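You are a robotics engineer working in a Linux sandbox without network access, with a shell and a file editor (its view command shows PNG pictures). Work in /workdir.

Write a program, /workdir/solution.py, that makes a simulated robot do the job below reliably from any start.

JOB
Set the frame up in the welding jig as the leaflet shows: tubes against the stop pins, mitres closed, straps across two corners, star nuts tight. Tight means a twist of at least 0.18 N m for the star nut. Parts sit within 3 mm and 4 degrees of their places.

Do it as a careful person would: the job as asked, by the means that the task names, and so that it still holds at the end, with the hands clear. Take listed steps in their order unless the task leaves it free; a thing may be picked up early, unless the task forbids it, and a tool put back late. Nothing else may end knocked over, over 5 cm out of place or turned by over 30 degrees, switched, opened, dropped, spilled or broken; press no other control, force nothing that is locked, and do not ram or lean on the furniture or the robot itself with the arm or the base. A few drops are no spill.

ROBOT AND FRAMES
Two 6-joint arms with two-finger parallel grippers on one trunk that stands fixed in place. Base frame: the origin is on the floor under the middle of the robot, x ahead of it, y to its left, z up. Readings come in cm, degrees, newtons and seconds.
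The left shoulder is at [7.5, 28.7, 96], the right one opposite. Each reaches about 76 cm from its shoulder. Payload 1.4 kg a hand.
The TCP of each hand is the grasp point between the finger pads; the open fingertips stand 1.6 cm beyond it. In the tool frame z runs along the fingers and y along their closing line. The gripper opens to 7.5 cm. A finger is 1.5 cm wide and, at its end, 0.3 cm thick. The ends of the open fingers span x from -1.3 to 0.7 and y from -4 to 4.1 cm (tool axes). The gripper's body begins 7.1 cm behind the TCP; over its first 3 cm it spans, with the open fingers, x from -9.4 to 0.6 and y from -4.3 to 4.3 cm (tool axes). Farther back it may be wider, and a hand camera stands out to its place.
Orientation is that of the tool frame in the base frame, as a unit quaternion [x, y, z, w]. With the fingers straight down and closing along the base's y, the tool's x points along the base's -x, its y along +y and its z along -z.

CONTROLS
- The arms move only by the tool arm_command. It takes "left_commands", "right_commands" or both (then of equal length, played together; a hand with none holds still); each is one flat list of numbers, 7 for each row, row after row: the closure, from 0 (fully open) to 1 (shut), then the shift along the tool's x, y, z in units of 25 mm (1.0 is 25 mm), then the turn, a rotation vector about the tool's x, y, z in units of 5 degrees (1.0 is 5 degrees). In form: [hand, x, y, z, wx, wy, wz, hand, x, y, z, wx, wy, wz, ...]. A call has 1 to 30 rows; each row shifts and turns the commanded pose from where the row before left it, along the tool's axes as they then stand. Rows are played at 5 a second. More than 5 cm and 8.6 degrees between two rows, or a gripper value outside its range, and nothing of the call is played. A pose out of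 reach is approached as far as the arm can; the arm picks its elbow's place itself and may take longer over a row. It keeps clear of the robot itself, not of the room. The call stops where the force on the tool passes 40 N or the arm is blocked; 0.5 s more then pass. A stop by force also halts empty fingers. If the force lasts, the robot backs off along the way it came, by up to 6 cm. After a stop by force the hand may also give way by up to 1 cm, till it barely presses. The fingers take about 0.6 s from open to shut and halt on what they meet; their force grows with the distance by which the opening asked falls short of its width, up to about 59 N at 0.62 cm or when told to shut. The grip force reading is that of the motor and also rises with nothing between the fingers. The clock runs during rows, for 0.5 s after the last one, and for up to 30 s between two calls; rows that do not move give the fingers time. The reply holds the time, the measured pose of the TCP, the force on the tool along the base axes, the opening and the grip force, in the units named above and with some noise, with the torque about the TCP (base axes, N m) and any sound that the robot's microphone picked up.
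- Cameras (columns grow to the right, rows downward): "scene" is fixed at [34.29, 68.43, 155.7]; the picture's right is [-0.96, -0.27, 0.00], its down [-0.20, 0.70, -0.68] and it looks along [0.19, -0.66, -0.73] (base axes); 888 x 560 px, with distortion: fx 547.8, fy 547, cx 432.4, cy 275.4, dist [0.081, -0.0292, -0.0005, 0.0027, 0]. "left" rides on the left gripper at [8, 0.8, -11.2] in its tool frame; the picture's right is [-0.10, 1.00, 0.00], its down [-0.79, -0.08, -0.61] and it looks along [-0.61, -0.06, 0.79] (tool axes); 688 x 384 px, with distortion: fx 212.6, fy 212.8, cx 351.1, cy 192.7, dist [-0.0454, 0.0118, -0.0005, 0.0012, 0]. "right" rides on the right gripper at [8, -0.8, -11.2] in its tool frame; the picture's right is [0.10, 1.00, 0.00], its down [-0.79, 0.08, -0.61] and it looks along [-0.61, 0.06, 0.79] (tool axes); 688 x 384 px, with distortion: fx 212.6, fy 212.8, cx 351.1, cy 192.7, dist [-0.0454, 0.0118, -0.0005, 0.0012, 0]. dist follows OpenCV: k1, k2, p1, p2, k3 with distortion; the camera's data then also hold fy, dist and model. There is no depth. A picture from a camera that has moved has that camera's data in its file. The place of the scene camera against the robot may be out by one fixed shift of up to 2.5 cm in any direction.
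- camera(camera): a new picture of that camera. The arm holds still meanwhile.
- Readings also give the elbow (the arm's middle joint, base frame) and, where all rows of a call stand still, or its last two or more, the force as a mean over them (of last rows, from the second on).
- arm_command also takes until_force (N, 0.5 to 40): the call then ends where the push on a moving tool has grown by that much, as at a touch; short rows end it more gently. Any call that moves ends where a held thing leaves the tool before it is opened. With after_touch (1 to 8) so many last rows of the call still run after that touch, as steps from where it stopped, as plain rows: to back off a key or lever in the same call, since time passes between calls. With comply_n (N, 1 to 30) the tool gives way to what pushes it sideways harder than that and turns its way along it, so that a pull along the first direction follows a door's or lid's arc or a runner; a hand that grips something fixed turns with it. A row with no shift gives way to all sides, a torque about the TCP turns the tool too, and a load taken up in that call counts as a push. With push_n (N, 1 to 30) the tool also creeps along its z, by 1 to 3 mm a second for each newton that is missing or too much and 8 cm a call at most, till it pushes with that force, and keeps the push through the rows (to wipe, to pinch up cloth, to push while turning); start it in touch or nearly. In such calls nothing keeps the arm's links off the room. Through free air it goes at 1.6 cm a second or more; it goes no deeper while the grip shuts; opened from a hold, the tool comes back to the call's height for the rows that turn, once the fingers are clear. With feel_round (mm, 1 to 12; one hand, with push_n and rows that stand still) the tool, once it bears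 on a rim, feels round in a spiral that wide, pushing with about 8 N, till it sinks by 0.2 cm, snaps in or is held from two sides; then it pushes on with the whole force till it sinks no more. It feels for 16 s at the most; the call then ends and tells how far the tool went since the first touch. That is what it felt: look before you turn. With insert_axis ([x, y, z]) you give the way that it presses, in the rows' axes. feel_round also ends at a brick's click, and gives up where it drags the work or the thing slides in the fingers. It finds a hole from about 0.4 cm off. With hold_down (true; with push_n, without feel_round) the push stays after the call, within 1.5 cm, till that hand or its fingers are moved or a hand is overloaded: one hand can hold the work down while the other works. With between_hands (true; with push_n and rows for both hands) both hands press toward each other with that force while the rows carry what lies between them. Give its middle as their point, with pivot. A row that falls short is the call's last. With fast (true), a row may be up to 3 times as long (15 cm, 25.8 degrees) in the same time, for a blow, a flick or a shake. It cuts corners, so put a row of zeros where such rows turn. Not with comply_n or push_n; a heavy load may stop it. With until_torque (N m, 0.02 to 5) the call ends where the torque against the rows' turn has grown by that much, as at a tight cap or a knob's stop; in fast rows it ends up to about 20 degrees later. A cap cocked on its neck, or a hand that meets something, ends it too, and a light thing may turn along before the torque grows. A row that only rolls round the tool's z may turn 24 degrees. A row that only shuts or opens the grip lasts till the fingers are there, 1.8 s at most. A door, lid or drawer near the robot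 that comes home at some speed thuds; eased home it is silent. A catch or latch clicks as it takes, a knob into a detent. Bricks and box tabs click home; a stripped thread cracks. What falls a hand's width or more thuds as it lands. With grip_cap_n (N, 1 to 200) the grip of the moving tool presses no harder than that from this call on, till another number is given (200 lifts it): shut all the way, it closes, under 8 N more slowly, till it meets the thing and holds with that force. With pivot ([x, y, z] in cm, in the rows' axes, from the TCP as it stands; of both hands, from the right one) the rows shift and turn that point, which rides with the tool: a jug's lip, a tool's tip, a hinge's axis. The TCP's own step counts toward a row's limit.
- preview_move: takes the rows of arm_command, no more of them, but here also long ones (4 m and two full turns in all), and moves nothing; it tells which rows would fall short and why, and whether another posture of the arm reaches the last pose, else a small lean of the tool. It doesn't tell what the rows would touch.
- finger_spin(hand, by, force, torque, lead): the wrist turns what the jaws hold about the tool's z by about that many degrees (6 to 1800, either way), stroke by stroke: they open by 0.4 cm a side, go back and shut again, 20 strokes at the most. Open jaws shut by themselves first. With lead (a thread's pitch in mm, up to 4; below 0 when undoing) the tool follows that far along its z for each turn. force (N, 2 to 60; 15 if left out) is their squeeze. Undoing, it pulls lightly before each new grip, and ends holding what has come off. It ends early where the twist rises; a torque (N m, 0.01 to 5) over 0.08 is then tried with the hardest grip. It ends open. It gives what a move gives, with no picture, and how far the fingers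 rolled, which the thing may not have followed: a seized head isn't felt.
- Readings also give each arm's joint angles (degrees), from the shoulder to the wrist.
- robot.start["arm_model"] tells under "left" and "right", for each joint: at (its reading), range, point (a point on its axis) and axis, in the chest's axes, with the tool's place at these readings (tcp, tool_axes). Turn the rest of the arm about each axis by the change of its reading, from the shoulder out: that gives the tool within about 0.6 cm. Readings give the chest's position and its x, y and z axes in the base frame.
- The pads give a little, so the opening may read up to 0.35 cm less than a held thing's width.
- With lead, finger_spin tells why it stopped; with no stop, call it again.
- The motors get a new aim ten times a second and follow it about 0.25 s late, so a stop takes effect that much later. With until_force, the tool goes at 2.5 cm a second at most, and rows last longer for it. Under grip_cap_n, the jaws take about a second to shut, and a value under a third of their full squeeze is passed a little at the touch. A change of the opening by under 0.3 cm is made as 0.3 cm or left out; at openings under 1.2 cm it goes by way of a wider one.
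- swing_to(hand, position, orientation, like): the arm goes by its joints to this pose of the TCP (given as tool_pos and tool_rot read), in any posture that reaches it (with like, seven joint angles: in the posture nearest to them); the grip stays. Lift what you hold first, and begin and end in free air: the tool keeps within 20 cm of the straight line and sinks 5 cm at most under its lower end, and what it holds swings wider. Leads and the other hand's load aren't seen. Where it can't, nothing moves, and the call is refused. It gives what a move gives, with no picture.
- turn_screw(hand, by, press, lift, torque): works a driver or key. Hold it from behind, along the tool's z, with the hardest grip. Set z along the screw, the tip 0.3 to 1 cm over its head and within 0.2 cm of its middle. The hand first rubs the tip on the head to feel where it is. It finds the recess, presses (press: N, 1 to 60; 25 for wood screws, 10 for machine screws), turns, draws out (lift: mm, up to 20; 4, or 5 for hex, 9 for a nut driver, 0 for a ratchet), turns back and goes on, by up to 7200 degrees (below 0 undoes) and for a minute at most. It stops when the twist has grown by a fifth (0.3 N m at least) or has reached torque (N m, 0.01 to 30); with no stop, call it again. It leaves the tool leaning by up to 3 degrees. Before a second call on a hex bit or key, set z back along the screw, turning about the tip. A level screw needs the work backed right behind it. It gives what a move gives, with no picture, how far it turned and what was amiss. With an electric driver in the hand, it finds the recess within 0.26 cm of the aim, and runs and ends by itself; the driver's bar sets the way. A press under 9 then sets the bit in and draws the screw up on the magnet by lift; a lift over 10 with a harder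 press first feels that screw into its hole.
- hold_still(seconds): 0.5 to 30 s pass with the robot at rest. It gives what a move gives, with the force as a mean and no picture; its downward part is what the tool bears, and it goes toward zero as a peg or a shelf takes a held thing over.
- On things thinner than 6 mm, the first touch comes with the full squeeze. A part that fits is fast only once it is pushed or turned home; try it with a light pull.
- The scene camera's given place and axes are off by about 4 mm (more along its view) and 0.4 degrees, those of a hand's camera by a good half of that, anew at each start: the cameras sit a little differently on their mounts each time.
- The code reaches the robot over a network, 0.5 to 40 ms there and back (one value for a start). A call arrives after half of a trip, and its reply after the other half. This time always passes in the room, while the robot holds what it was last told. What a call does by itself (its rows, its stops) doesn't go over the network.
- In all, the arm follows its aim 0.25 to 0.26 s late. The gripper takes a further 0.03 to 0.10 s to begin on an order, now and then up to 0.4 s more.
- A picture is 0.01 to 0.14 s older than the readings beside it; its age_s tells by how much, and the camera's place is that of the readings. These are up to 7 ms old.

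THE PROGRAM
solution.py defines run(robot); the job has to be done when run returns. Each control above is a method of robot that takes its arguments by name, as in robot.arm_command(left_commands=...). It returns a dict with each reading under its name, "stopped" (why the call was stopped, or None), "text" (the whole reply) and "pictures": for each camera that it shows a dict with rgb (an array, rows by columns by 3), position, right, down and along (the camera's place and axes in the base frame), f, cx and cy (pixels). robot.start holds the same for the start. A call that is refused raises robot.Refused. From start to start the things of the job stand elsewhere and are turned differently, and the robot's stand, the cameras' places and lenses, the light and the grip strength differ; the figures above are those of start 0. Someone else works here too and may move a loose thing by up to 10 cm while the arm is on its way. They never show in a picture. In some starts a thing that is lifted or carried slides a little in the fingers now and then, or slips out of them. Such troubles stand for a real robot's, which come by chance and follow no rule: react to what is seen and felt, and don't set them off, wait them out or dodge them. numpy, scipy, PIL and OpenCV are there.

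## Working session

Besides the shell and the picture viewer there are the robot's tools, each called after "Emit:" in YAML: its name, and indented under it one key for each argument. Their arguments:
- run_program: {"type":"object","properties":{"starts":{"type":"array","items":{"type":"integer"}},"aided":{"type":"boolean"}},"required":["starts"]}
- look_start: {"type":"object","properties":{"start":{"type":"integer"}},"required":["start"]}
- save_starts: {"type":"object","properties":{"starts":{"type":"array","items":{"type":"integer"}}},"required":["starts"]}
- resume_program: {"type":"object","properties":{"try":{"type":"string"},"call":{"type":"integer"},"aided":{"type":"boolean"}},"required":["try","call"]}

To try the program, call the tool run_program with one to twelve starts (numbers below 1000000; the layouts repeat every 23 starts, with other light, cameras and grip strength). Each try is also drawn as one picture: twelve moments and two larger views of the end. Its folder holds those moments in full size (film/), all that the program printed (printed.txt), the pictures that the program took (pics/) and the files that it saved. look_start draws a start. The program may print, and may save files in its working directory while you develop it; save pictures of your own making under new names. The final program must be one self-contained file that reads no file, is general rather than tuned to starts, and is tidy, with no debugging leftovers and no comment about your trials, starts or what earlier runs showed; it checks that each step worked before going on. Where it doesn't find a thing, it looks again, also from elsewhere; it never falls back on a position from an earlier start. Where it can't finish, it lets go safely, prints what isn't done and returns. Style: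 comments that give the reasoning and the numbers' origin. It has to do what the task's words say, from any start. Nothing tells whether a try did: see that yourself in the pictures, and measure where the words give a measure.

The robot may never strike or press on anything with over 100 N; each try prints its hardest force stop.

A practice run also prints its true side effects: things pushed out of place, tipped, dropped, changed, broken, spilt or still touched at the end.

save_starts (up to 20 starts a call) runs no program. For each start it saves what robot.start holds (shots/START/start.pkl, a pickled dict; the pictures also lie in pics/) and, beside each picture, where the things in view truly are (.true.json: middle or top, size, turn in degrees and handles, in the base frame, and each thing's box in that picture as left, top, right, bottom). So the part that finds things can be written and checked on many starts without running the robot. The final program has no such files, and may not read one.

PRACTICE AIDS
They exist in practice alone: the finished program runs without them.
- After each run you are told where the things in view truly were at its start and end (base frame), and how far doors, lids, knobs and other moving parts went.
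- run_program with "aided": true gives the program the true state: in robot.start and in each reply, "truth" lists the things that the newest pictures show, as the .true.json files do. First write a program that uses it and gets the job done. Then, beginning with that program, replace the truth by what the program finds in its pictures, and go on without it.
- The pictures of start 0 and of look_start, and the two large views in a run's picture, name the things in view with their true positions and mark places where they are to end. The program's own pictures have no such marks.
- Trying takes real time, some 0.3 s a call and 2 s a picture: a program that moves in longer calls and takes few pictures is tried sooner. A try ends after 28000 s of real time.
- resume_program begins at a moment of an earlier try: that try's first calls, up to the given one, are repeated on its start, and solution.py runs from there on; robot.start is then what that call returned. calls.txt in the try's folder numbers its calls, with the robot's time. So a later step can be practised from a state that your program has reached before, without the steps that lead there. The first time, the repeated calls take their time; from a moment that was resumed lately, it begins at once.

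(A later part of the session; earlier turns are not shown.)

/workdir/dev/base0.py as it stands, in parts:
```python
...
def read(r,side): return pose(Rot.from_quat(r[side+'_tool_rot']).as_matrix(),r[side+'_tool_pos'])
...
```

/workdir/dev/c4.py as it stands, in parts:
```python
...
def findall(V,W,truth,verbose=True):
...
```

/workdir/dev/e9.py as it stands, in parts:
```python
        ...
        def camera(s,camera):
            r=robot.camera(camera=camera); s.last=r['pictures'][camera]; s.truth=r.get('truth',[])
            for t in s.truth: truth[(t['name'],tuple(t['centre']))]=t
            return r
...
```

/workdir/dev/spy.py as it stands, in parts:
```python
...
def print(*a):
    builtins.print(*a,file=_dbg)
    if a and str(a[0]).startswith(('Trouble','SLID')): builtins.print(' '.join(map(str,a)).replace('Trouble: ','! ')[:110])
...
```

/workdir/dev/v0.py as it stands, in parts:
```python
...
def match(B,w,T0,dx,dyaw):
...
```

View /tmp/a.png

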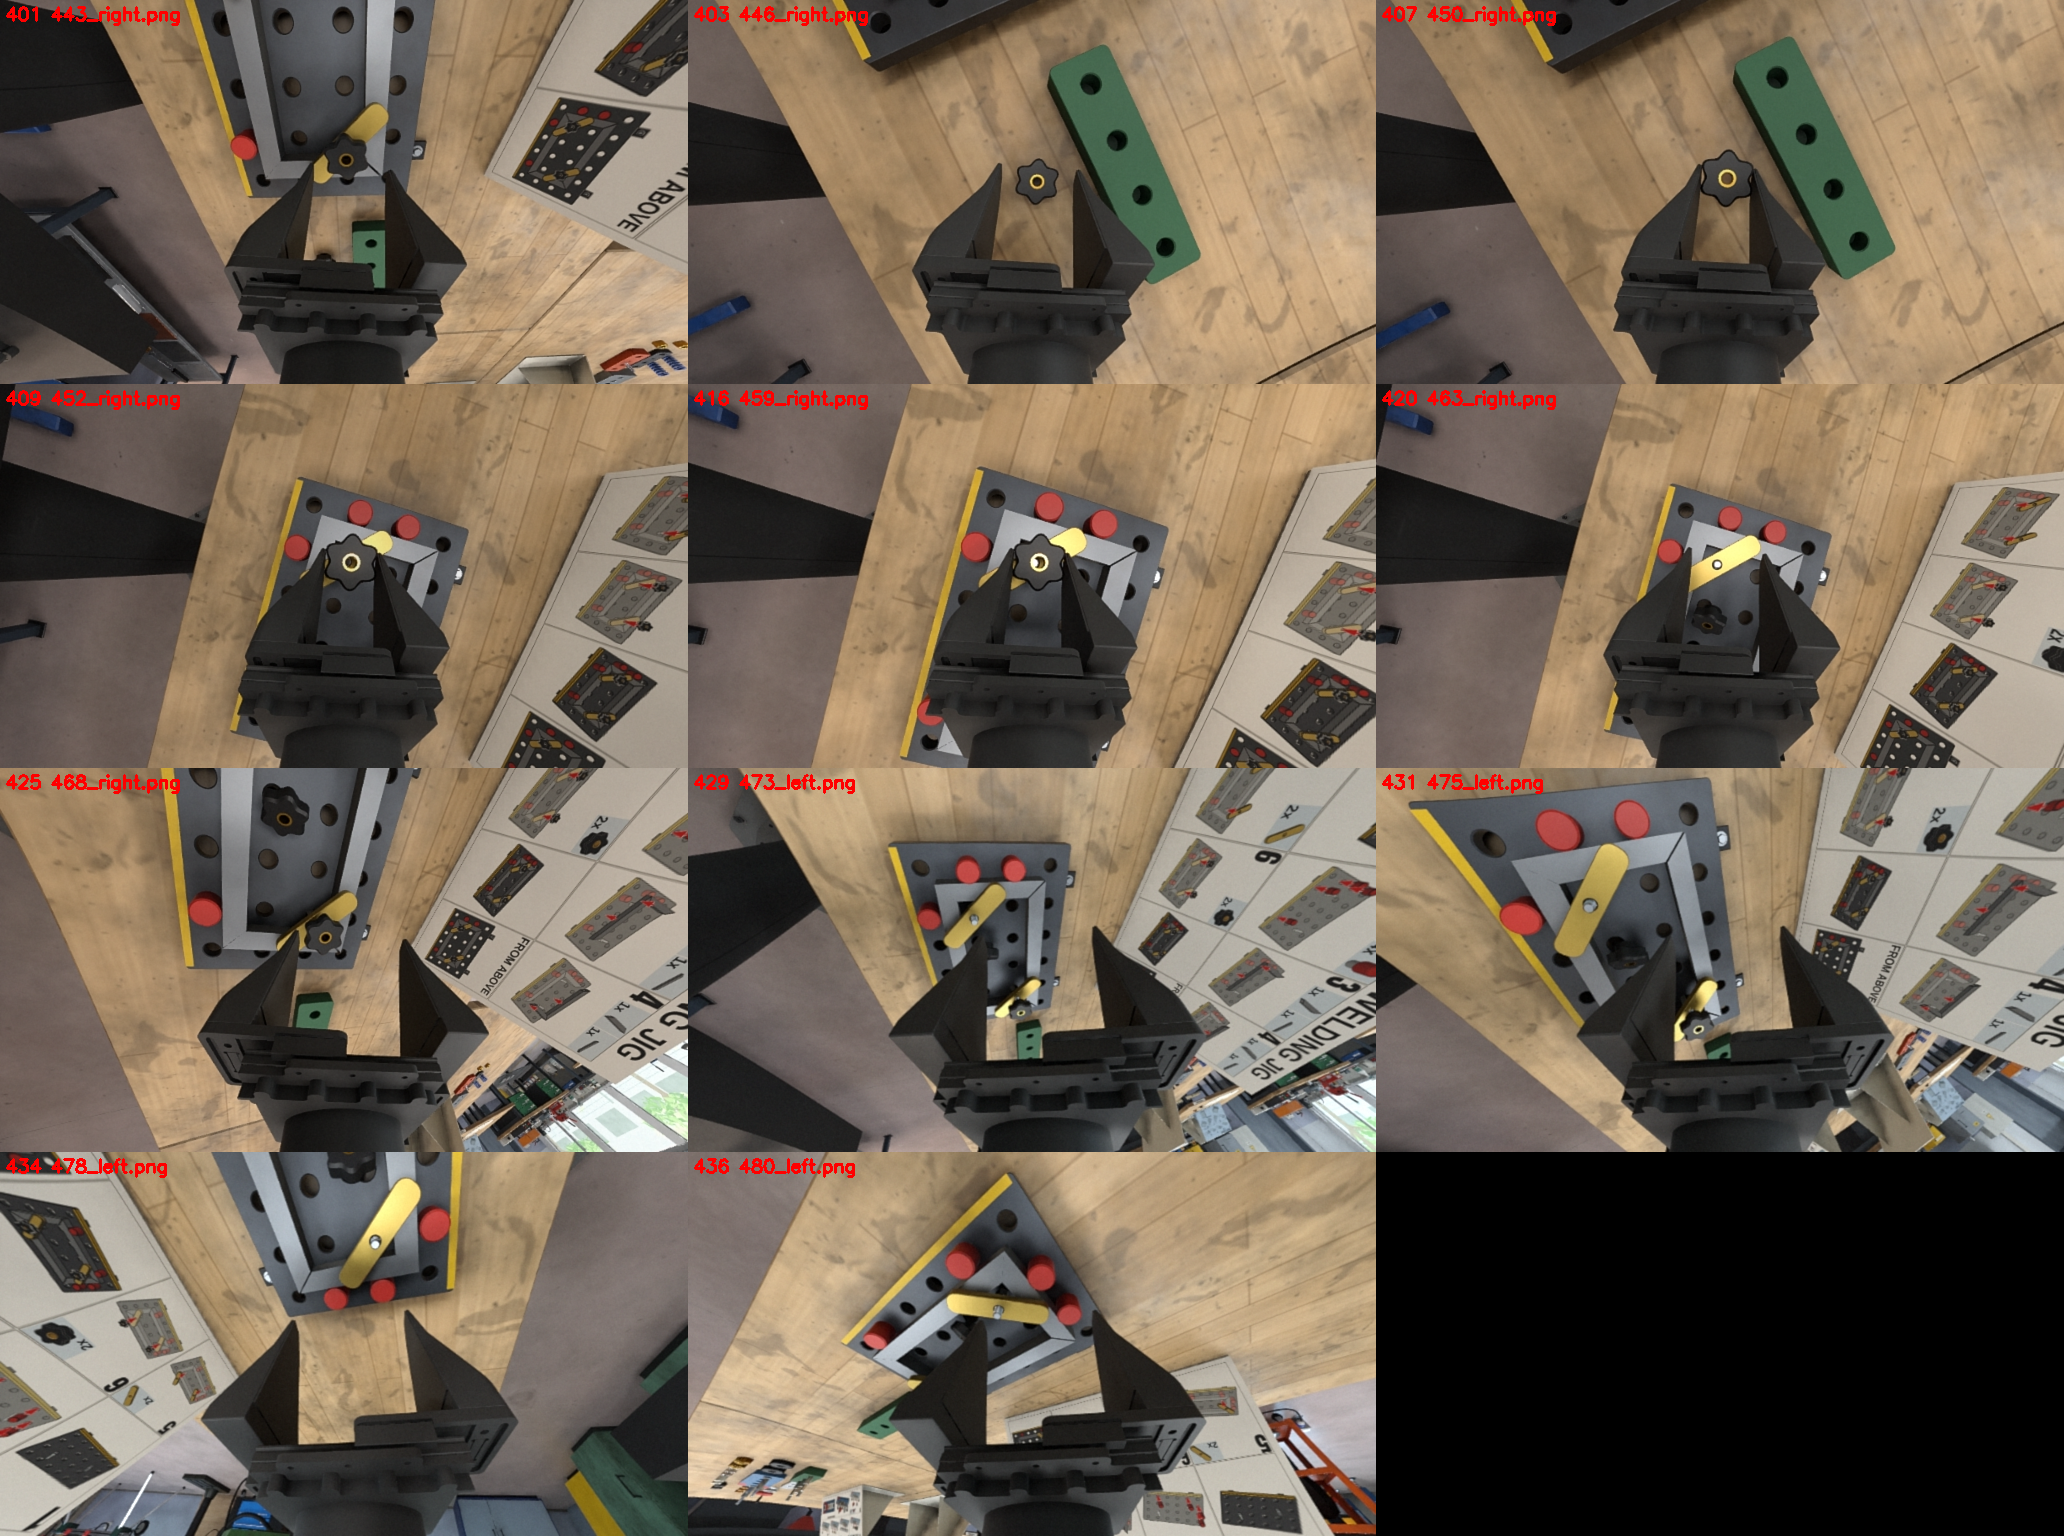

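```bash
cd /workdir && python3 - <<'P'
import cv2,numpy as np
d='runs/057_start207/pics/'
L=[('452_right.png',351,180),('459_right.png',351,180),('439_right.png',351,180),('463_right.png',335,232),('468_right.png',284,45),('475_left.png',251,182)]
ims=[]
for f,x,y in L:
    im=cv2.imread(d+f); y=max(y,45)
    c=cv2.resize(im[y-45:y+45,x-50:x+50],None,fx=5,fy=5,interpolation=cv2.INTER_CUBIC)
    c=(255*(c/255.)**0.7).astype(np.uint8)
    cv2.putText(c,f,(5,20),0,.6,(0,0,255),2); ims.append(c)
cv2.imwrite('/tmp/a.png',np.vstack([np.hstack(ims[:3]),np.hstack(ims[3:])]))
P
diff <(cat /tmp/src_052/*.py) <(cat src/*.py) | grep -n "depth" ; cat dev/h.py | head -120
```

```text
121:<                 if arm.over(goal) < depth - 0.7:        # from there it drops the rest by itself
123:>                 if arm.over(goal) < depth - 0.5:        # from there it drops the rest by itself
PIN_GOALS=[flat(x,y,PLATE_TOP+1.2) for x,y in ((2.5,12.5),(-2.5,12.5),(-7.5,7.5),(-7.5,-7.5))]
def state(a,goal,tag):
    r=a.reply; P=a.tool()@a.load.T; tip=apply(P,(0,0,a.load.kind.bottom))-apply(goal,(0,0,a.load.kind.bottom))
    print(f'   [{a.robot.n}]',tag,'tip',tip,'rot',gap(goal,P)[3:],'F',np.array(r[a.side+'_contact_force']),'M',np.array(r[a.side+'_ft_torque']),'open',a.opening,r['stopped'] or '')
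def describe(b,leg):
    a,arm,g,c=leg; G=a.grips.taking[0][g]; out=f"{'LR'[arm]} {a.part.kind.name} p{np.degrees(np.arctan2(-G[2,0],-G[2,2])):.0f} t{np.degrees(np.arcsin(G[2,1])):.0f}"
    for s in (a,c):
        k=s.cost[arm,g].argmin(); T=s.tools[g,k]; out+=f" {s.part.place} lean{np.degrees(np.arccos(-T[2,2])):.0f} j{b.arms[arm].play(T):.0f} r{s.room[g,k]:.1f}"
    return out
def truth(a,name):
    print('   truth',[(t['centre'],t['yaw'],t['tilt']) for t in a.robot.truth if name in t['name'] and 'holder' not in t['name']])

def quick(b,sides):
    global CHAT
    CHAT=False; views=[]
    for a in b.arms: a.swing(b.waiting(a))
    for a in b.arms: views+=b.find_jig(a)
    for a in b.arms:
        if a.side in sides:
            pts=b.spots(3,1.5,2); pts=pts[(a.sign*pts[:,1]>10)&(abs(pts[:,1])<52)]; had=np.zeros(len(pts))
            views+=[b.look_at(a,pts,had,5) for _ in range(3)]
    b.find_bounds(views); b.pick_out(views,(5,0),(27,58))
def best_leg(b,kind,goals,done=()):
    best=(np.inf,)
    for p in b.parts:
        if p.kind is kind and p not in done:
            rel=b.relief(p); c,legs=plan_legs(b.arms,p,goals,lambda:resting_places(kind,rel,b.spots(6,0,5)),rel)
            if c<best[0]: best=(c,legs)
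    print('LEG',round(best[0],2),len(best[1]),describe(b,best[1][0])); return best[1]
def raw(a,rows,**opt):
    t=a.reply['clock']; r=a.note(a.robot.arm_command(**{a.side+'_commands':list(map(float,np.ravel(rows)))},**opt)); a.aim=None
    print('   raw',opt.keys(),round(r['clock']-t,1),'s:',' / '.join(l for l in r['text'].split('\n') if not l.startswith(('left_','right_','clock','chest','truth')))[:400])
    return r
```

View /tmp/a.png

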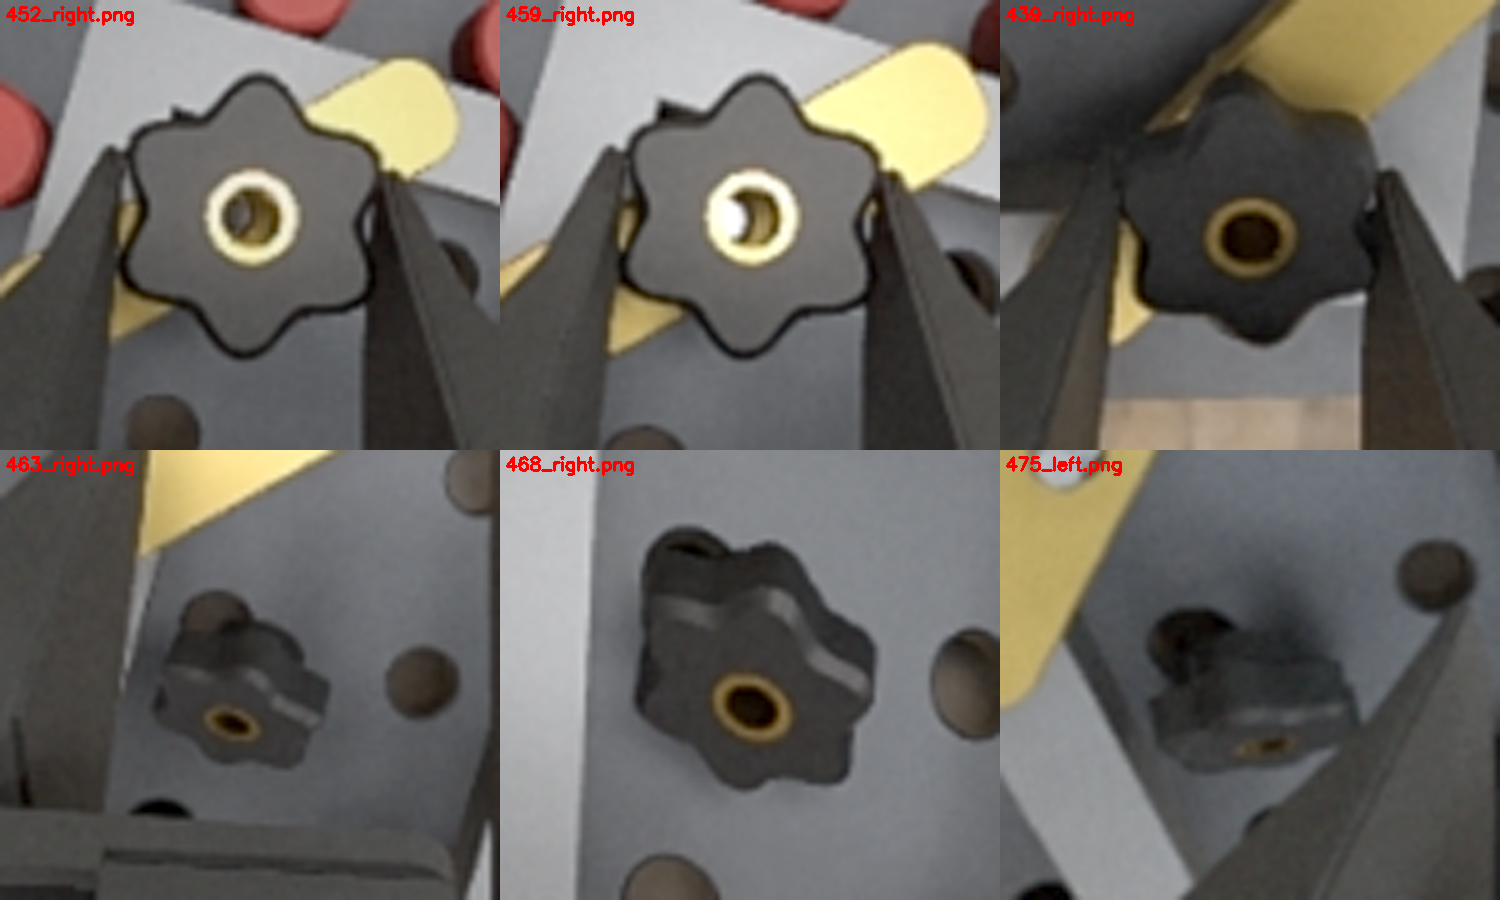

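```bash
cd /workdir && cat dev/j.py; cat dev/inj.py; grep -n "DBG" src/*.py | cut -c1-220
```

```text
CHAT=False
def plate_in_base(b):
    p=(b.arms[0].mount@inverse(nudged(b.arms[0].base,b.arms[0].errors[MOUNT])))[:3,3]
    return np.array([41+5*round((p[0]-41)/5),0.5+5*round((p[1]-0.5)/5),74])
_TN={'stop pin':'red stop pin','long tube':'long mitred tube','short tube':'short mitred tube','strap':'corner strap','star nut':'star nut','pin holder':'stop pin holder'}
def true_of(b,p,tr):
    c=[t for t in tr if t['name']==_TN[p.kind.name]]
    if not c: return ''
    o=plate_in_base(b); t=min(c,key=lambda t:norm(t['centre']-o-p.place)); mid=apply(p.T,(0,0,-1.0 if p.kind is PIN else 0))
    return f"true-belief {t['centre']-o-mid} tilt {t['tilt']} vs {np.degrees(np.arccos(np.clip(p.T[2,2],-1,1))):.0f}"+(f" yaw {wrap(t['yaw']-heading(p.T[:3,0]),180):.1f}" if p.kind not in(PIN,NUT) else '')
def wrapm(cls,name,before=None,after=None):
    f=getattr(cls,name)
    def g(self,*a,**k):
        if before: before(self,*a,**k)
        r=f(self,*a,**k)
        if after: after(self,*a,**k)
        return r
    setattr(cls,name,g)
def clock(b): return f"[{b.arms[0].robot.n} {b.arms[0].robot.clock:.0f}s cpu{time.process_time():.0f}]"
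wrapm(Job,'carry',lambda b,leg,place:print('LEG',clock(b),describe(b,leg),place and place.name))
wrapm(Job,'advance',snap)
wrapm(Job,'recover',lambda b:(print('RECOVER',clock(b)),snap(b)))
wrapm(Job,'tighten',lambda b,p:print('TIGHTEN',clock(b)))
wrapm(Job,'pick_out',None,lambda b,*a:print('   picked out; missing',[k.name for k in b.missing()],clock(b)))
wrapm(Job,'survey',None,lambda b:print('   parts',[(p.kind.name[:6],p.place.round(0).tolist(),round(float(p.fit),2)) for p in b.parts]))
wrapm(Job,'inspect',None,lambda b,a:a.robot.truth and print('      ',true_of(b,Part(a.load.kind,a.tool()@a.load.T),a.robot.truth)))
def finish(b):
    say('END',clock(b),'troubles',b.troubles,'undone',len(b.left_undone()),b.left_undone()[:2])
PATIENCE=12
def run(robot):
    b=Job(Spy(robot))
    try: b.work(); b.withdraw(); finish(b)
    finally: dump()
import resource
def finish(b):
    say('END',clock(b),'troubles',b.troubles,'undone',len(b.left_undone()),b.left_undone()[:2],resource.getrusage(0).ru_maxrss//1000,'MB')
wrapm(Job,'shove',lambda b,p:say('SHOVE',clock(b),p.kind.name,p.place.round(0),p.T[2,:3].round(1)))
wrapm(Job,'topple',lambda b,*a:say('TOPPLE',clock(b)))
_po=Job.pick_out
def _po2(b,views,*a):
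    old=list(b.parts); _po(b,views,*a); tr=[t for e in LOG[-len(views):] for t in e['truth']]
    if len(old)>3:
        for p in b.parts:
            if p not in old: print('   FOUND',p.kind.name,p.place,p.T[2,:3],round(p.fit,2),true_of(b,p,tr))
        for k in set(b.missing()): print('   MISSING',k.name,{(*(np.array(t['centre'])-plate_in_base(b)).round(0).tolist(),t['tilt']) for t in tr if t['name']==_TN[k.name]})
Job.pick_out=_po2
_rng=np.random.default_rng(int(time.time()*1e3)%2**31); _P={PIN:.25,LONG:.4,SHORT:.4,STRAP:.5,NUT:0}; _count={}
_send=Arm.send; _travel=Bench.travel
def _inj_travel(b,arm,q,opening=None):
    L=arm.load; arm.slip=bool(L and L.lifted and _count.get(L.kind,0)<(2 if L.kind is PIN else 1) and _rng.random()<_P[L.kind] and b.troubles<PATIENCE-4 and b.attempt)
    try: _travel(b,arm,q,opening)
    finally: arm.slip=False
def _inj_send(a,aims,openings=None,**k):
    if getattr(a,'slip',False):
        a.slip=False; n=int(_rng.integers(2,max(min(len(aims)-5,14),3))); _count[a.load.kind]=_count.get(a.load.kind,0)+1
        _send(a,aims[:n+2],[0]*n+[a.load.width+1.5]*2); a.aim=None
        raise Stopped(f'INJ {a.load.kind.name} row {n}/{len(aims)} z{(a.tool()@a.load.T)[2,3]:.0f}')
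    return _send(a,aims,openings,**k)
Arm.send=_inj_send; Bench.travel=_inj_travel; PATIENCE=14
src/20_view.py:221:    view.holes = int(agree.sum())  #DBG
src/25_find.py:153:    fitted.worst = worst  #DBG
src/50_bench.py:187:                print("   found", kind.name, part.place, part.T[:3, 2], round(part.fit, 2))  #DBG
src/50_bench.py:196:                print("   review", part.kind.name, part.place, gap(part.T, seen.T), round(seen.fit, 2), seen.seen)  #DBG
src/60_hands.py:49:        print("   sight", part.kind.name, gap(part.T, seen.T), round(seen.apparent[2, 3] - seen.T[2, 3], 2), round(seen.share, 2), round(seen.worst, 2), seen.seen)  #DBG
src/60_hands.py:75:        print("   inspect", gap(load.gripped, inverse(view.tool) @ seen.T), round(seen.share, 2), round(seen.worst, 2), seen.seen, arm.opening)  #DBG
src/60_hands.py:85:        print("   at grip", gap(T, arm.tool()))  #DBG
src/60_hands.py:91:        print("   gripped", gap(T, arm.tool()), arm.opening, arm.reply[arm.side + "_gripper_force"])  #DBG
src/60_hands.py:112:        print("   lifted", gap(T, arm.tool()))  #DBG
src/60_hands.py:132:            state(arm, goal, "above")  #DBG
src/60_hands.py:134:            state(arm, goal, "peck")  #DBG
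src/60_hands.py:138:                state(arm, goal, "rub")  #DBG
src/60_hands.py:141:                state(arm, goal, "seat")  #DBG
src/60_hands.py:144:                state(arm, goal, "seen")  #DBG
src/60_hands.py:157:        state(arm, goal, "low")  #DBG
src/60_hands.py:160:            state(arm, goal, "seat")  #DBG
src/60_hands.py:179:            print("   slide", gap(goal, held), gap(goal, seen.T), round(seen.fit, 2), seen.seen, ahead)  #DBG
src/70_job.py:165:        print("   nut", seen.place, round(seen.place[2] - NUT_SEATED, 2), round(seen.share, 2))  #DBG
src/70_job.py:178:        print("   stroke", arm.side, arc, np.degrees(np.arccos(-start[2, 2])))  #DBG
src/70_job.py:201:                print("    stopped", turned, height)  #DBG
src/70_job.py:208:            print("   turned", gap(hand(turned, height), arm.tool()), np.array(arm.reply[arm.side + "_ft_torque"]))  #DBG
src/70_job.py:220:            print("   resists", ahead, twist, gap(hand(turned, height), arm.tool()))  #DBG
src/70_job.py:278:                isinstance(trouble, Trouble) or say("BUG", __import__("traceback").format_exc()[-600:])  #DBG
```

```bash
cd /workdir && sed -n 1130,1315p solution.py
```

```text
            miss = gap(forward(self.q), poses[:first + 30][-1])
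            if norm(miss[:3]) > 6 or norm(miss[3:]) > 30:
                self.swing(self.q)
                raise Trouble(f"the {self.side} arm fell short")

    def follow(self, path, openings=None, free=True, **options):
        """Leads the joints along a path of readings, aiming ahead of each by what it trails."""
        path = np.array(path)
        if joint_room(path).min() < min(0.2, joint_room(self.q) - 0.5):     # it may always come back from an end
            raise Trouble(f"the {self.side} arm cannot reach there")
        before, passed, lead, aims = self.q, self.q, np.zeros(6), []
        for q in path:
            moves = abs(q - passed) > 0.04
            lead = np.where(moves, np.sign(q - passed), lead)
            self.slack = np.clip(self.slack + (q - before) / 0.2, -1, 1)
            passed, before = np.where(moves, q, passed), q
            aims.append(q - self.droop(q) + lead * (TRAIL + TRAIL_BURDENED * abs(burden(q))))
        # A row to arrive, then the aim goes back to where friction holds the joints both ways.
        aims += [aims[-1], path[-1] - self.droop(path[-1])]
        self.send(np.clip(aims, JOINT_LOW + 0.3, JOINT_HIGH - 0.3), openings, **options)
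        if free:        # in free air, half of a miss is chance and half a drift of the commanded pose
            self.aim = forward(backward(self.aim) - 0.5 * (path[-1] - self.q))

    def sweep(self, *stations, opening=None, speed=15.0):
        """Moves the joints evenly from station to station, easing in and out; opens on the way."""
        stations = np.array([self.q, *stations])
        fine = np.linspace(0, len(stations) - 1, 20 * len(stations))
        path = np.stack([np.interp(fine, np.arange(len(stations)), joint) for joint in stations.T], -1)
        poses = forward(path)
        steps = np.array([gap(A, B) for A, B in zip(poses, poses[1:])])
        # Rows per step; a turn of 1.8 degrees counts like 1 cm, as in the rows' own limits.
        size = np.max([norm(steps[:, :3]), norm(steps[:, 3:]) / 1.8, abs(np.diff(path[:, :3], axis=0)).max(1) / 1.5], 0)
        rows = np.r_[0, np.cumsum(size * 5 / speed + 1e-6)]
        # Two rows at rest follow, since a picture is a little older than the readings beside it.
        at = np.r_[eased(int(rows[-1]) + 2), 1, 1] * rows[-1]
        self.follow(np.stack([np.interp(at, rows, joint) for joint in path.T], -1), opening)

    def glide(self, T, speed=8.0, free=True):
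        """Moves the tool straight to T at about speed cm/s."""
        start = self.tool()
        step = gap(start, T)
        count = int(max(norm(step[:3]), norm(step[3:]) / 2.5) * 5 / speed) + 1
        self.follow(self.joints(np.array([nudged(start, s * step) for s in eased(count)])), free=free)

    def settle(self, T, within, point=(0, 0, 0), tries=8):
        """Corrects till a point of the tool is that near to where T has it; height counts a third.

        Each correction ends about 1.2 mm off at random, so the measure is eased with every try.
        """
        for done in range(tries):
            if norm((apply(T, point) - apply(self.tool(), point)) * (1, 1, 0.33)) < within * (1 + done / 8):
                return
            self.glide(T)

    def grip(self, opening):
        """Opens or shuts the fingers to this width while the arm stands; returns the width read."""
        self.send([self.q if self.aim is None else backward(self.aim)], opening)
        return self.opening


# ---------------------------------------------------------------- planning

class Relief:
    """The heights of all that stands on the bench, to tell how much room a point has.

    A hand that clears these heights also comes and goes freely from straight above.
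    """
    STEP, REACH = 0.2, np.array([50, 90])
    MARGINS = np.array([0, 0.2, 0.4, 0.6, 1.0, 1.4, 2.2])

    def __init__(self, parts, backdrop):
        height = backdrop.copy()
        solids = [apply(part.T, prism.corners) for part in parts for prism in part.kind.prisms]
        for corners in sorted(solids, key=lambda corners: corners[:, 2].max()):
            outline = cv2.convexHull(self.cells(corners)[:, ::-1].copy())
            cv2.fillConvexPoly(height, outline, float(corners[:, 2].max()))
        sizes = 2 * np.rint(self.MARGINS / self.STEP).astype(int) + 1
        self.heights = np.stack([cv2.dilate(height, cv2.getStructuringElement(cv2.MORPH_ELLIPSE, (size, size)))
                                 for size in sizes], -1)

    @classmethod
    def cells(cls, points):
        return np.rint(np.clip(points[..., :2] + cls.REACH, 0, 2 * cls.REACH) / cls.STEP).astype(np.int32)

    def under(self, points):
        """The heights at the points, and the greatest ones within each margin of them."""
        cells = self.cells(points)
        return self.heights[cells[..., 0], cells[..., 1]]

    def room(self, points):
        """How far sideways the worst of the points is from anything higher; below 0 if inside it."""
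        return np.r_[-0.2, self.MARGINS][(points[..., 2, None] > self.under(points)).all(-2).sum(-1)]

    def bears(self, points, level):
        """Whether the ground is at this level under all the points, with nothing higher within 1 cm."""
        return (abs(self.under(points)[..., [0, 4]] - level) < 0.01).all((-1, -2))


PAD = np.array([-0.1, 0, 0.9])      # the point between the pads that goes to a thing's middle
HOVER = 3.5                         # lifts a pin out of its hole and a strap off its stud

# The fingers close across the thing's y, at (x, 0, z).  They may pitch about that line (above 0
# with the camera low), tilt sideways, and stay so much shallower than they could go.
Grip = namedtuple("Grip", "width pitch tilt x z shallow cost", defaults=(0,) * 6)


class Grips:
    """The ways to hold a kind of thing; the fingertips stay spare cm over its underside.

    A flat thing rolls in a tilted grip till it is square to the pads, and is then held shallowly.
    One that has fallen over is put down as far round as the hand can lean, and topples the rest.
    """

    def __init__(self, kind, spare, ways, period=None):
        ends = (0, 180) if kind.period == 360 else (0,)
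        self.width, pitch, tilt, x, z, shallow, self.cost, end = np.array([(*way, end) for way in ways for end in ends]).T
        self.middle, self.spare = np.c_[x, 0 * x, z], spare
        self.alike = pose(turn(2, np.arange(0, 360, period or kind.period)))
        self.rolls = (tilt != 0) & (abs(tilt) < 45)
        self.topples = (np.maximum(abs(pitch), abs(tilt)) > 60) & (kind is not PIN)

        def poses(pitch, tilt):
            R = turn(0, tilt) @ turn(1, 180 - pitch)
            return pose(turn(2, end)) @ pose(R, self.middle - R @ PAD)

        leaning = np.where(self.topples, (np.clip(pitch, -35, 45), np.clip(tilt, -60, 60)), (pitch, tilt * ~self.rolls))
        self.taking, self.holding = (poses(pitch, tilt), shallow), (poses(*leaning), shallow + 0.5 * self.rolls)

    def tools(self, part, taking=True):
        """The tool's poses for every grip and like turn of a part, and how far the ground raised each."""
        poses, shallow = self.taking if taking else self.holding
        T = part.T @ self.alike @ poses[:, None]
        lowest = [apply(part.T, prism.corners)[:, 2].min() for prism in part.kind.prisms]
        floor = max(lowest[0] + self.spare, min(lowest) + 0.15)
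        tips = apply(T, box((FINGER[0, 1], FINGER_FRONT), 0, FINGERTIP))[..., 2].min(-1)
        raised = np.maximum(floor - tips + abs(T[..., 2, 1]) * (self.width[:, None] / 2 + 0.6), 0)
        return shifted(T, (raised + shallow[:, None])[..., None] * UP), raised


def tilted(width, places, tilts=(9, 18, 26, 33)):
    """Grips that only serve to fetch a far thing nearer, or at 90 degrees to roll a tube back."""
    return [Grip(width, pitch, side * tilt, x, cost=(wrap(tilt, 90) / 25) ** 2) for pitch in PITCHES
            for tilt in tilts for side in (-1, 1) for x in places]


PITCHES = range(-30, 60, 10)
GRIPS = {
    # A far pin is held at the top of its head, which lifts the camera; a lying one may be held by its ends.
    PIN: Grips(PIN, 0.3, [Grip(2.48, pitch) for pitch in range(-135, 136, 5)]
               + [Grip(2.48, pitch, shallow=0.6, cost=0.5) for pitch in range(-60, 61, 5)]
               + [Grip(2.48, pitch, z=1.1, cost=0.9) for pitch in np.arange(45, 66, 2.5)]
               + [Grip(4.4, tilt=tilt, z=-1, cost=0.4) for tilt in (-90, 90)]),
    # Held 4 cm off its middle, a long tube shows the camera one of its ends.
    LONG: Grips(LONG, 0.35, [Grip(2, pitch, x=x, cost=abs(x + 4) / 15) for pitch in PITCHES
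                             for x in (2, -1, -2.5, -4, -6)] + tilted(2, (4, 0, -4, -7)) + tilted(2, (4, 0, -4), [90])),
    # The finger has to pass between two stop pins, so the short tube's grips lie close together.
    SHORT: Grips(SHORT, 0.35, [Grip(2, pitch, x=x, shallow=shallow, cost=shallow / 4 + abs(x) / 20) for pitch in PITCHES
                               for x in (-2, -1, -0.6, -0.3, 0, 0.3, 0.6, 1, 2) for shallow in (0, 0.55)]
                 + tilted(2, (-3, 0, 3)) + tilted(2, (-2, 0, 2), [90])),
    STRAP: Grips(STRAP, 0.15, [Grip(2.15, pitch, x=x, cost=abs(x) / 10) for pitch in PITCHES
                               for x in (-3.5, -2.5, -1.2, 0, 1.2, 2.5, 3.5)] + tilted(2.15, (-3, 0, 3), (9, 18))),
    # The pads bridge the star's notches, so it is gripped like a disc.
    NUT: Grips(NUT, -0.3, [Grip(NUT_WIDTH, pitch) for pitch in range(-45, 60, 5)]
               + [Grip(NUT_WIDTH, side * pitch, cost=pitch / 25) for side in (-1, 1)
                  for pitch in (75, 90, 105, 115, 125, 130, 135)], period=6),
}


class Stop:
    """A pose at which a part rests on its way, with the cost of each arm's grips on it there.

    A cost of 1 is as bad as putting the part down once more for a new grip.
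    """

    def __init__(self, arms, part, mishaps, first=False, last=False):
        self.part, self.grips, self.first, self.room = part, GRIPS[part.kind], first, None
        tools, raised = self.grips.tools(part, first)
        lean = np.degrees(np.arccos(np.clip(-tools[..., 2, 2], -1, 1)))
        # Raised any farther, the fingertips would not get past the middle of a pin or the edge of a tube.
        possible = raised < ((0.8 if first else 0.45) if part.kind is PIN else 1.1 if first else np.inf)
        if first:                       # no finger gets under a thing
            possible &= abs(tools[..., 2, 1]) < 0.6
        # Leaning any more, the camera or the gripper's body is on the bench.
        possible &= (lean < 66) & ~((self.grips.rolls | self.grips.topples) & last)[:, None]
        self.cost = np.full((len(arms),) + lean.shape, np.inf, np.float32)
        T = tools[possible]
```

```bash
cd /workdir && cat > /tmp/st.py <<'P'
import glob,re,numpy as np,sys
kind=sys.argv[1]
rows=[]
for f in sorted(glob.glob('runs/0[3-5]*/dbg.txt')):
    L=open(f).read().split('\n'); cur=None
    for i,l in enumerate(L):
        if l.startswith('LEG'): cur=l; seq=[]
        m=re.match(r'\s+\[(\d+)\] (above|peck|rub|seat|seen) tip \[(.*?)\] rot \[(.*?)\] F \[(.*?)\]',l)
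        if m and cur and kind in cur[:60]:
            tip=np.array(m[3].split(),float); seq.append((m[2],tip,np.array(m[4].split(),float),np.array(m[5].split(),float)))
            if m[2]=='seen':
                nxt=[x for x in L[i+1:i+6] if x.strip()]
                out='again' if 'inspect' in nxt[0] else ('FAIL' if any(x.startswith('Trouble') for x in nxt[:2]) else 'ok')
                lean=re.findall(r'lean(\d+)',cur)
                s=seq[-5:] if len(seq)>=5 and seq[-5][0]=='above' else seq[-4:]
                rows.append((tip[2],f.split('/')[1],m[1],out,lean[-1],' '.join(f'{n}:{t[2]:.2f}' for n,t,_,_ in s),tip[:2],seq[-1][2],seq[-1][3]))
rows.sort(key=lambda r:-r[0])
print(len(rows),np.percentile([r[0] for r in rows],[0,10,50,75,90,95,100]))
for r in rows[:int(sys.argv[2])]: print(*r)
print([r[:4] for r in rows if r[3]=='FAIL'])
P
python3 /tmp/st.py "star nut" 22; python3 /tmp/st.py "strap" 6;  python3 /tmp/st.py "stop pin" 10
```

```text
112 [-0.19  -0.09   0.06   0.185  0.32   0.379  0.55 ]
0.55 050_start128 640 again 45 above:1.33 peck:0.52 seat:0.51 seen:0.55 [0.07 0.02] [-0.47 -0.21  0.29] [0.9 2.1 1.6]
0.54 050_start128 647 again 45 above:1.39 peck:0.53 seat:0.54 seen:0.54 [ 0.24 -0.23] [-1.04 -0.49  0.5 ] [1.2 1.3 2. ]
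0.46 050_start125 495 again 45 above:1.44 peck:0.51 seat:0.44 seen:0.46 [0.08 0.13] [ 0.45 -0.44 -0.06] [-0.5 -0.4  0.6]
0.43 052_start132 493 again 0 above:1.43 peck:0.44 seat:0.45 seen:0.43 [ 0.13 -0.04] [-0.06 -0.32 -0.05] [ 1.6 -1.1  2.1]
0.41 048_start114 428 again 40 above:1.31 peck:0.60 rub:0.24 seat:0.42 seen:0.41 [ 0.45 -0.23] [ 0.15 -0.57 -0.26] [ 0.6  0.7 -0.5]
0.39 050_start128 635 again 45 above:1.13 peck:0.52 seat:0.41 seen:0.39 [-0.11  0.01] [-0.22  0.34  0.13] [-0.2  0.1  0.9]
0.37 050_start125 487 again 45 above:1.24 peck:0.38 seat:0.36 seen:0.37 [0.01 0.13] [ 0.12 -0.4   0.18] [-1.6  1.5  0.4]
0.36 052_start134 605 again 45 above:1.39 peck:0.44 seat:0.35 seen:0.36 [0.09 0.01] [-0.13 -0.36 -0.15] [-2.6  1.   1.4]
0.33 050_start128 657 again 45 above:1.35 peck:0.55 rub:0.43 seat:0.33 seen:0.33 [-0.08 -0.05] [-0.48  0.32  0.17] [-1.7  0.6  1.7]
0.33 054_start166 433 again 40 above:1.12 peck:0.36 seat:0.39 seen:0.33 [-0.01 -0.01] [-0.41 -0.55  0.47] [1.3 4.8 1.2]
0.32 052_start134 611 again 45 above:1.33 peck:0.36 seat:0.32 seen:0.32 [0.08 0.02] [-0.11 -0.25  0.06] [-0.3  1.2  0.9]
0.32 052_start134 619 again 45 above:1.19 peck:0.34 seat:0.29 seen:0.32 [0.08 0.1 ] [-0.17 -0.04  0.17] [-1.   0.8  1.4]
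0.32 054_start166 407 again 40 above:1.42 peck:0.63 rub:0.31 seat:0.28 seen:0.32 [-0.02 -0.02] [-0.37 -0.23  0.06] [-1.7 -3.9 -1.4]
0.31 043_start91 554 again 40 above:1.36 peck:0.36 seat:0.31 seen:0.31 [ 0.07 -0.04] [ 0.48 -0.33  0.02] [ 1.7  0.7 -0.4]
0.31 054_start166 397 again 40 above:1.13 peck:0.27 seat:0.32 seen:0.31 [ 0.   -0.02] [ 0.02 -0.17 -0.1 ] [-0.5 -0.8  0.4]
0.3 054_start166 441 again 40 above:1.35 peck:0.71 rub:0.28 seat:0.30 seen:0.30 [ 0.02 -0.01] [-0.37 -1.04 -0.14] [ 0.2 -1.2 -0.7]
0.3 054_start166 448 again 40 above:1.30 peck:0.45 seat:0.35 seen:0.30 [-0. -0.] [ 0.12 -0.   -0.02] [ 0.   1.5 -0.7]
0.3 055_start185 453 ok 40 above:1.42 peck:0.36 seat:0.29 seen:0.30 [0.12 0.03] [ 0.1  -0.42 -0.2 ] [-1.1  1.   0.7]
0.29 054_start166 424 again 40 above:1.08 peck:0.70 rub:0.28 seat:0.28 seen:0.29 [-0.   -0.03] [-0.4   0.26  0.22] [-2.5 -4.5 -0.6]
0.27 048_start116 376 again 10 above:1.31 peck:0.70 rub:0.36 seat:0.24 seen:0.27 [0.15 0.19] [ 0.34 -0.61 -0.13] [1.3 1.3 0.8]
0.27 050_start128 665 again 45 above:1.33 peck:0.30 seat:0.28 seen:0.27 [-0.02  0.02] [-0.51  0.28  0.33] [0.  0.7 0.9]
0.26 054_start166 416 again 40 above:1.42 peck:0.72 rub:0.22 seat:0.23 seen:0.26 [ 0.03 -0.04] [-0.34 -0.32  0.16] [-2.1 -5.8  0.2]
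[(np.float64(-0.14), '055_start174', '558', 'FAIL')]
104 [-0.12   -0.067   0.02    0.05    0.077   0.1285  2.21  ]
2.21 054_start166 307 again 0 above:2.96 peck:2.22 seat:2.20 seen:2.21 [ 0.22 -0.03] [-0.74 -0.64 -0.22] [ 0.7  1.9 10.8]
2.04 054_start166 342 again 10 above:3.07 peck:2.15 seat:1.96 seen:2.04 [0.29 0.1 ] [ 0.65 -1.   -0.1 ] [-2.4 -0.2  4. ]
0.39 054_start171 465 ok 0 above:3.14 peck:2.05 seat:0.41 seen:0.39 [-0.09 -0.05] [-0.16  0.01 -0.13] [1.2 0.9 2.5]
0.23 049_start108 581 ok 0 above:2.90 peck:2.22 seat:0.23 seen:0.23 [-0.13 -0.06] [-0.38  0.41 -0.02] [1.6 0.9 0.6]
0.13 050_start126 327 ok 0 above:2.99 peck:2.18 seat:0.14 seen:0.13 [-0.05 -0.02] [-0.08  0.    0.08] [-0.8  0.7 -1.7]
0.13 054_start166 315 ok 0 above:2.99 peck:2.05 seat:0.15 seen:0.13 [-0.05 -0.04] [-0.1  -0.12 -0.11] [-0.6 -0.2 -1.9]
[]
242 [-0.2   -0.069  0.     0.06   0.139  0.2    1.5  ]
1.5 043_start76 182 again 60 above:2.42 peck:1.53 seat:1.50 seen:1.50 [-0.13 -0.34] [-2.28  0.52 -0.11] [-2.9  1.2  5.6]
1.43 043_start76 123 again 60 above:2.34 peck:1.49 seat:1.43 seen:1.43 [-0.15 -0.43] [-2.22 -0.14 -0.23] [-4.5  0.1  4.1]
1.42 043_start76 110 again 60 above:2.26 peck:1.48 seat:1.42 seen:1.42 [-0.11 -0.45] [-2.94  0.01 -0.05] [-3.1  2.1  4. ]
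1.08 048_start122 65 ok 60 above:2.29 peck:2.07 rub:1.24 seat:1.08 seen:1.08 [-0.27 -0.01] [-1.92  0.34  0.26] [-3.4  4.2  4.6]
0.8 049_start107 101 ok 15 above:2.51 peck:1.49 seat:0.80 seen:0.80 [-0.13  0.13] [0.71 0.45 0.12] [-3.7 -4.9  0.2]
0.66 055_start177 207 ok 45 above:2.45 peck:1.46 seat:0.65 seen:0.66 [-0.01 -0.06] [-0.37  0.15  0.08] [ 0.5 -1.   1.8]
0.45 048_start114 84 ok 35 above:2.41 peck:1.83 rub:1.21 seat:0.40 seen:0.45 [0.02 0.09] [ 0.24 -0.25  0.01] [-2.  -1.1 -1.2]
0.33 048_start103 116 ok 30 above:2.18 peck:1.75 rub:0.98 seat:0.26 seen:0.33 [0.08 0.02] [ 0.41 -0.   -0.07] [-0.9 -0.7 -0.2]
0.24 055_start183 97 ok 45 above:2.34 peck:1.83 rub:1.03 seat:0.23 seen:0.24 [-0.06  0.13] [0.71 0.77 0.07] [ 0.9  0.5 -0.2]
0.21 043_start76 253 ok 30 above:2.38 peck:1.55 seat:0.25 seen:0.21 [-0.02 -0.  ] [ 0.29 -0.16 -0.1 ] [ 1.6  2.8 -2.3]
[(np.float64(0.13), '043_start98', '114', 'FAIL'), (np.float64(0.06), '043_start99', '338', 'FAIL'), (np.float64(0.03), '043_start75', '111', 'FAIL'), (np.float64(0.03), '043_start91', '249', 'FAIL'), (np.float64(-0.01), '043_start68', '164', 'FAIL'), (np.float64(-0.01), '043_start98', '224', 'FAIL')]
```

```bash
cd /workdir && cp solution.py /tmp/final_057.py && cat > solution.py <<'P'
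import numpy as np
def run(robot):
    def show(tag,r):
        print(tag,r['right_tool_pos'],r['right_opening'],r['right_contact_force'],[(t['centre'],t['tilt']) for t in r.get('truth',[]) if 'nut' in t['name']])
    show('start',robot.start)
    show('pic',robot.camera(camera='right'))
P
grep -n -B22 -A6 "\[558\] seen" runs/055_start174/dbg.txt | cut -c1-200
```

```text
359-   lifted [ 0.08 -0.1   0.14 -0.11 -0.26  0.14]
360-   inspect [ 0.07  0.01  0.01 -0.   -0.03  0.04] 0.47 0.42 49 3.7
361-       true-belief [-0.03  0.04 -0.06] tilt 0 vs 0
362-   inspect [ 0.07  0.01  0.01 -0.02 -0.03  0.07] 0.56 0.53 49 3.7
363-       true-belief [-0.04 -0.01 -0.02] tilt 1 vs 1
364-   [532] above tip [-0.05 -0.01  1.06] rot [-0.31  0.27 -0.04] F [-2.1 -0.9 -0.9] M [ 0.   -0.01  0.02] open 3.7 
365-   [533] peck tip [ 0.01 -0.    0.01] rot [0.13 0.06 0.08] F [2.1 1.9 0.7] M [-0.18  0.16  0.02] open 3.7 
366-   [534] seat tip [-0.03  0.05 -0.01] rot [0.31 0.17 0.07] F [-1.4 -1.1  0.7] M [-0.07 -0.06 -0.03] open 3.7 
367-   [535] seen tip [-0.02  0.03  0.01] rot [0.32 0.17 0.03] F [-1.4 -1.1  0.7] M [-0.07 -0.06 -0.03] open 3.7 
368-   sight star nut [ 0.03  0.02  0.    0.   -0.    1.13] 0.0 0.48 0.46 60
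369-LEG [539 1018s cpu87] L star nut p-35 t0 [ -3.71 -30.89   1.06] lean35 j8 r1.4 [-2.5   7.5   7.38] lean35 j15 r1.4 left star nut
370-   sight star nut [-0.08 -0.11  0.   -0.    0.    2.29] 0.03 0.56 0.52 60
371-   at grip [ 0.    0.01  0.19  0.06 -0.1   0.18]
372-   gripped [ 0.16 -0.22  0.45 -0.3  -0.62 -0.05] 3.67 54.2
373-   lifted [-0.2   0.04 -0.83  0.26  0.29 -0.05]
374-   inspect [ 0.08  0.01  0.    0.03  0.02 -0.05] 0.48 0.43 52 3.67
375-       true-belief [0.19 0.11 0.2 ] tilt 0 vs 0
376-   inspect [ 0.08  0.    0.02  0.05  0.03 -0.07] 0.52 0.47 52 3.67
377-       true-belief [0.06 0.02 0.16] tilt 1 vs 1
378-   [555] above tip [ 0.02 -0.    1.47] rot [-0.05 -0.43 -0.07] F [-0.1 -0.7 -0.2] M [-0.02 -0.06 -0.04] open 3.67 
379-   [556] peck tip [-0.1  -0.04 -0.13] rot [-0.05  0.73  0.21] F [ 0.2 -1.1 -1. ] M [ 0.21  0.18 -0.03] open 3.67 
380-   [557] seat tip [-0.08 -0.01 -0.15] rot [0.   0.78 0.36] F [-1.2  0.2 -0.3] M [ 0.05  0.11 -0.01] open 3.64 
381:   [558] seen tip [-0.05 -0.02 -0.14] rot [-0.02  0.74  0.38] F [-1.2  0.2 -0.3] M [ 0.05  0.11 -0.01] open 3.64 
382-   sight star nut [-0.01  0.04  0.   -0.   -0.   -5.83] 0.01 0.32 0.27 60
383-Trouble: the star nut is not where it should be
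384-RECOVER [562 1058s cpu88]
385-   review stop pin [-7.49 -7.52  3.8 ] [-0.04  0.    0.   -0.    0.   -0.  ] 0.68 49
386-   review stop pin [-7.54  7.49  3.8 ] [ 0.05  0.01  0.   -0.   -0.   -0.  ] 0.62 98
387-   review stop pin [ 2.5 12.5  3.8] [ 0.    0.02  0.   -0.    0.   -0.  ] 0.69 148
```

Emit:
resume_program:
  try: "057_start207"
  call: 415
  aided: true

```text
start 207: the program crashed; ended at 710 s after 1 calls; force stops 0; side effects: wj knob is still touched; picture: runs/058_start207/film.png
truly, at the start (base frame, cm): red stop pin middle [66.7, -14.1, 76.2], turned -127.0 degrees; red stop pin middle [57.0, -28.5, 76.7], turned -88.0 degrees; red stop pin middle [57.2, -33.7, 76.7], turned -88.0 degrees; red stop pin middle [57.3, -38.9, 76.7], turned -88.0 degrees; long mitred tube middle [65.0, 29.0, 75.0], turned -100.0 degrees; long mitred tube middle [56.6, 32.1, 75.0], turned -87.0 degrees; short mitred tube middle [47.5, 34.6, 75.0], turned 63.0 degrees; short mitred tube middle [37.7, 22.4, 75.0], turned -64.0 degrees; corner strap middle [41.4, -21.3, 74.5], turned 174.0 degrees; corner strap middle [49.4, -19.0, 74.5], turned -93.0 degrees; star nut middle [37.6, -34.6, 75.0], turned 10.0 degrees; star nut middle [49.3, -28.7, 75.0], turned 119.0 degrees; stop pin holder middle [57.1, -31.1, 75.2], turned -88.0 degrees
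truly, at the end (base frame, cm): red stop pin middle [53.5, 13.0, 76.8], turned -70.0 degrees; red stop pin middle [43.5, 8.0, 76.8], turned -58.0 degrees; red stop pin middle [43.5, -7.0, 76.8], turned 32.0 degrees; red stop pin middle [48.5, 13.0, 76.8], turned -14.0 degrees; long mitred tube middle [56.3, 0.5, 77.6], turned 90.0 degrees; long mitred tube middle [45.8, 0.6, 77.6], turned -90.0 degrees; short mitred tube middle [50.9, -9.7, 77.6], turned 0.0 degrees; short mitred tube middle [51.0, 10.8, 77.6], turned 180.0 degrees; corner strap middle [53.5, -7.0, 79.1], turned -135.0 degrees; corner strap middle [48.5, 8.0, 79.1], turned -135.0 degrees; star nut middle [53.5, -7.0, 81.4], turned -144.0 degrees; star nut middle [48.8, 8.1, 81.8], turned 162.0 degrees; welding jig leaflet middle [84.2, 6.4, 87.3], turned -98.0 degrees; stop pin holder middle [57.0, -31.1, 75.2], turned -89.0 degrees
start [48.97, 7.39, 83.19] 3.69 [0.1, -1.1, -0.5] [([53.5, -7.0, 81.4], 0), ([48.8, 8.1, 81.8], 1)]
Traceback (most recent call last):
  File "solution.py", line 6, in run
    show('pic',robot.camera(camera='right'))
    ~~~~^^^^^^^^^^^^^^^^^^^^^^^^^^^^^^^^^^^^
  File "solution.py", line 4, in show
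    print(tag,r['right_tool_pos'],r['right_opening'],r['right_contact_force'],[(t['centre'],t['tilt']) for t in r.get('truth',[]) if 'nut' in t['name']])
              ~^^^^^^^^^^^^^^^^^^
KeyError: 'right_tool_pos'
```

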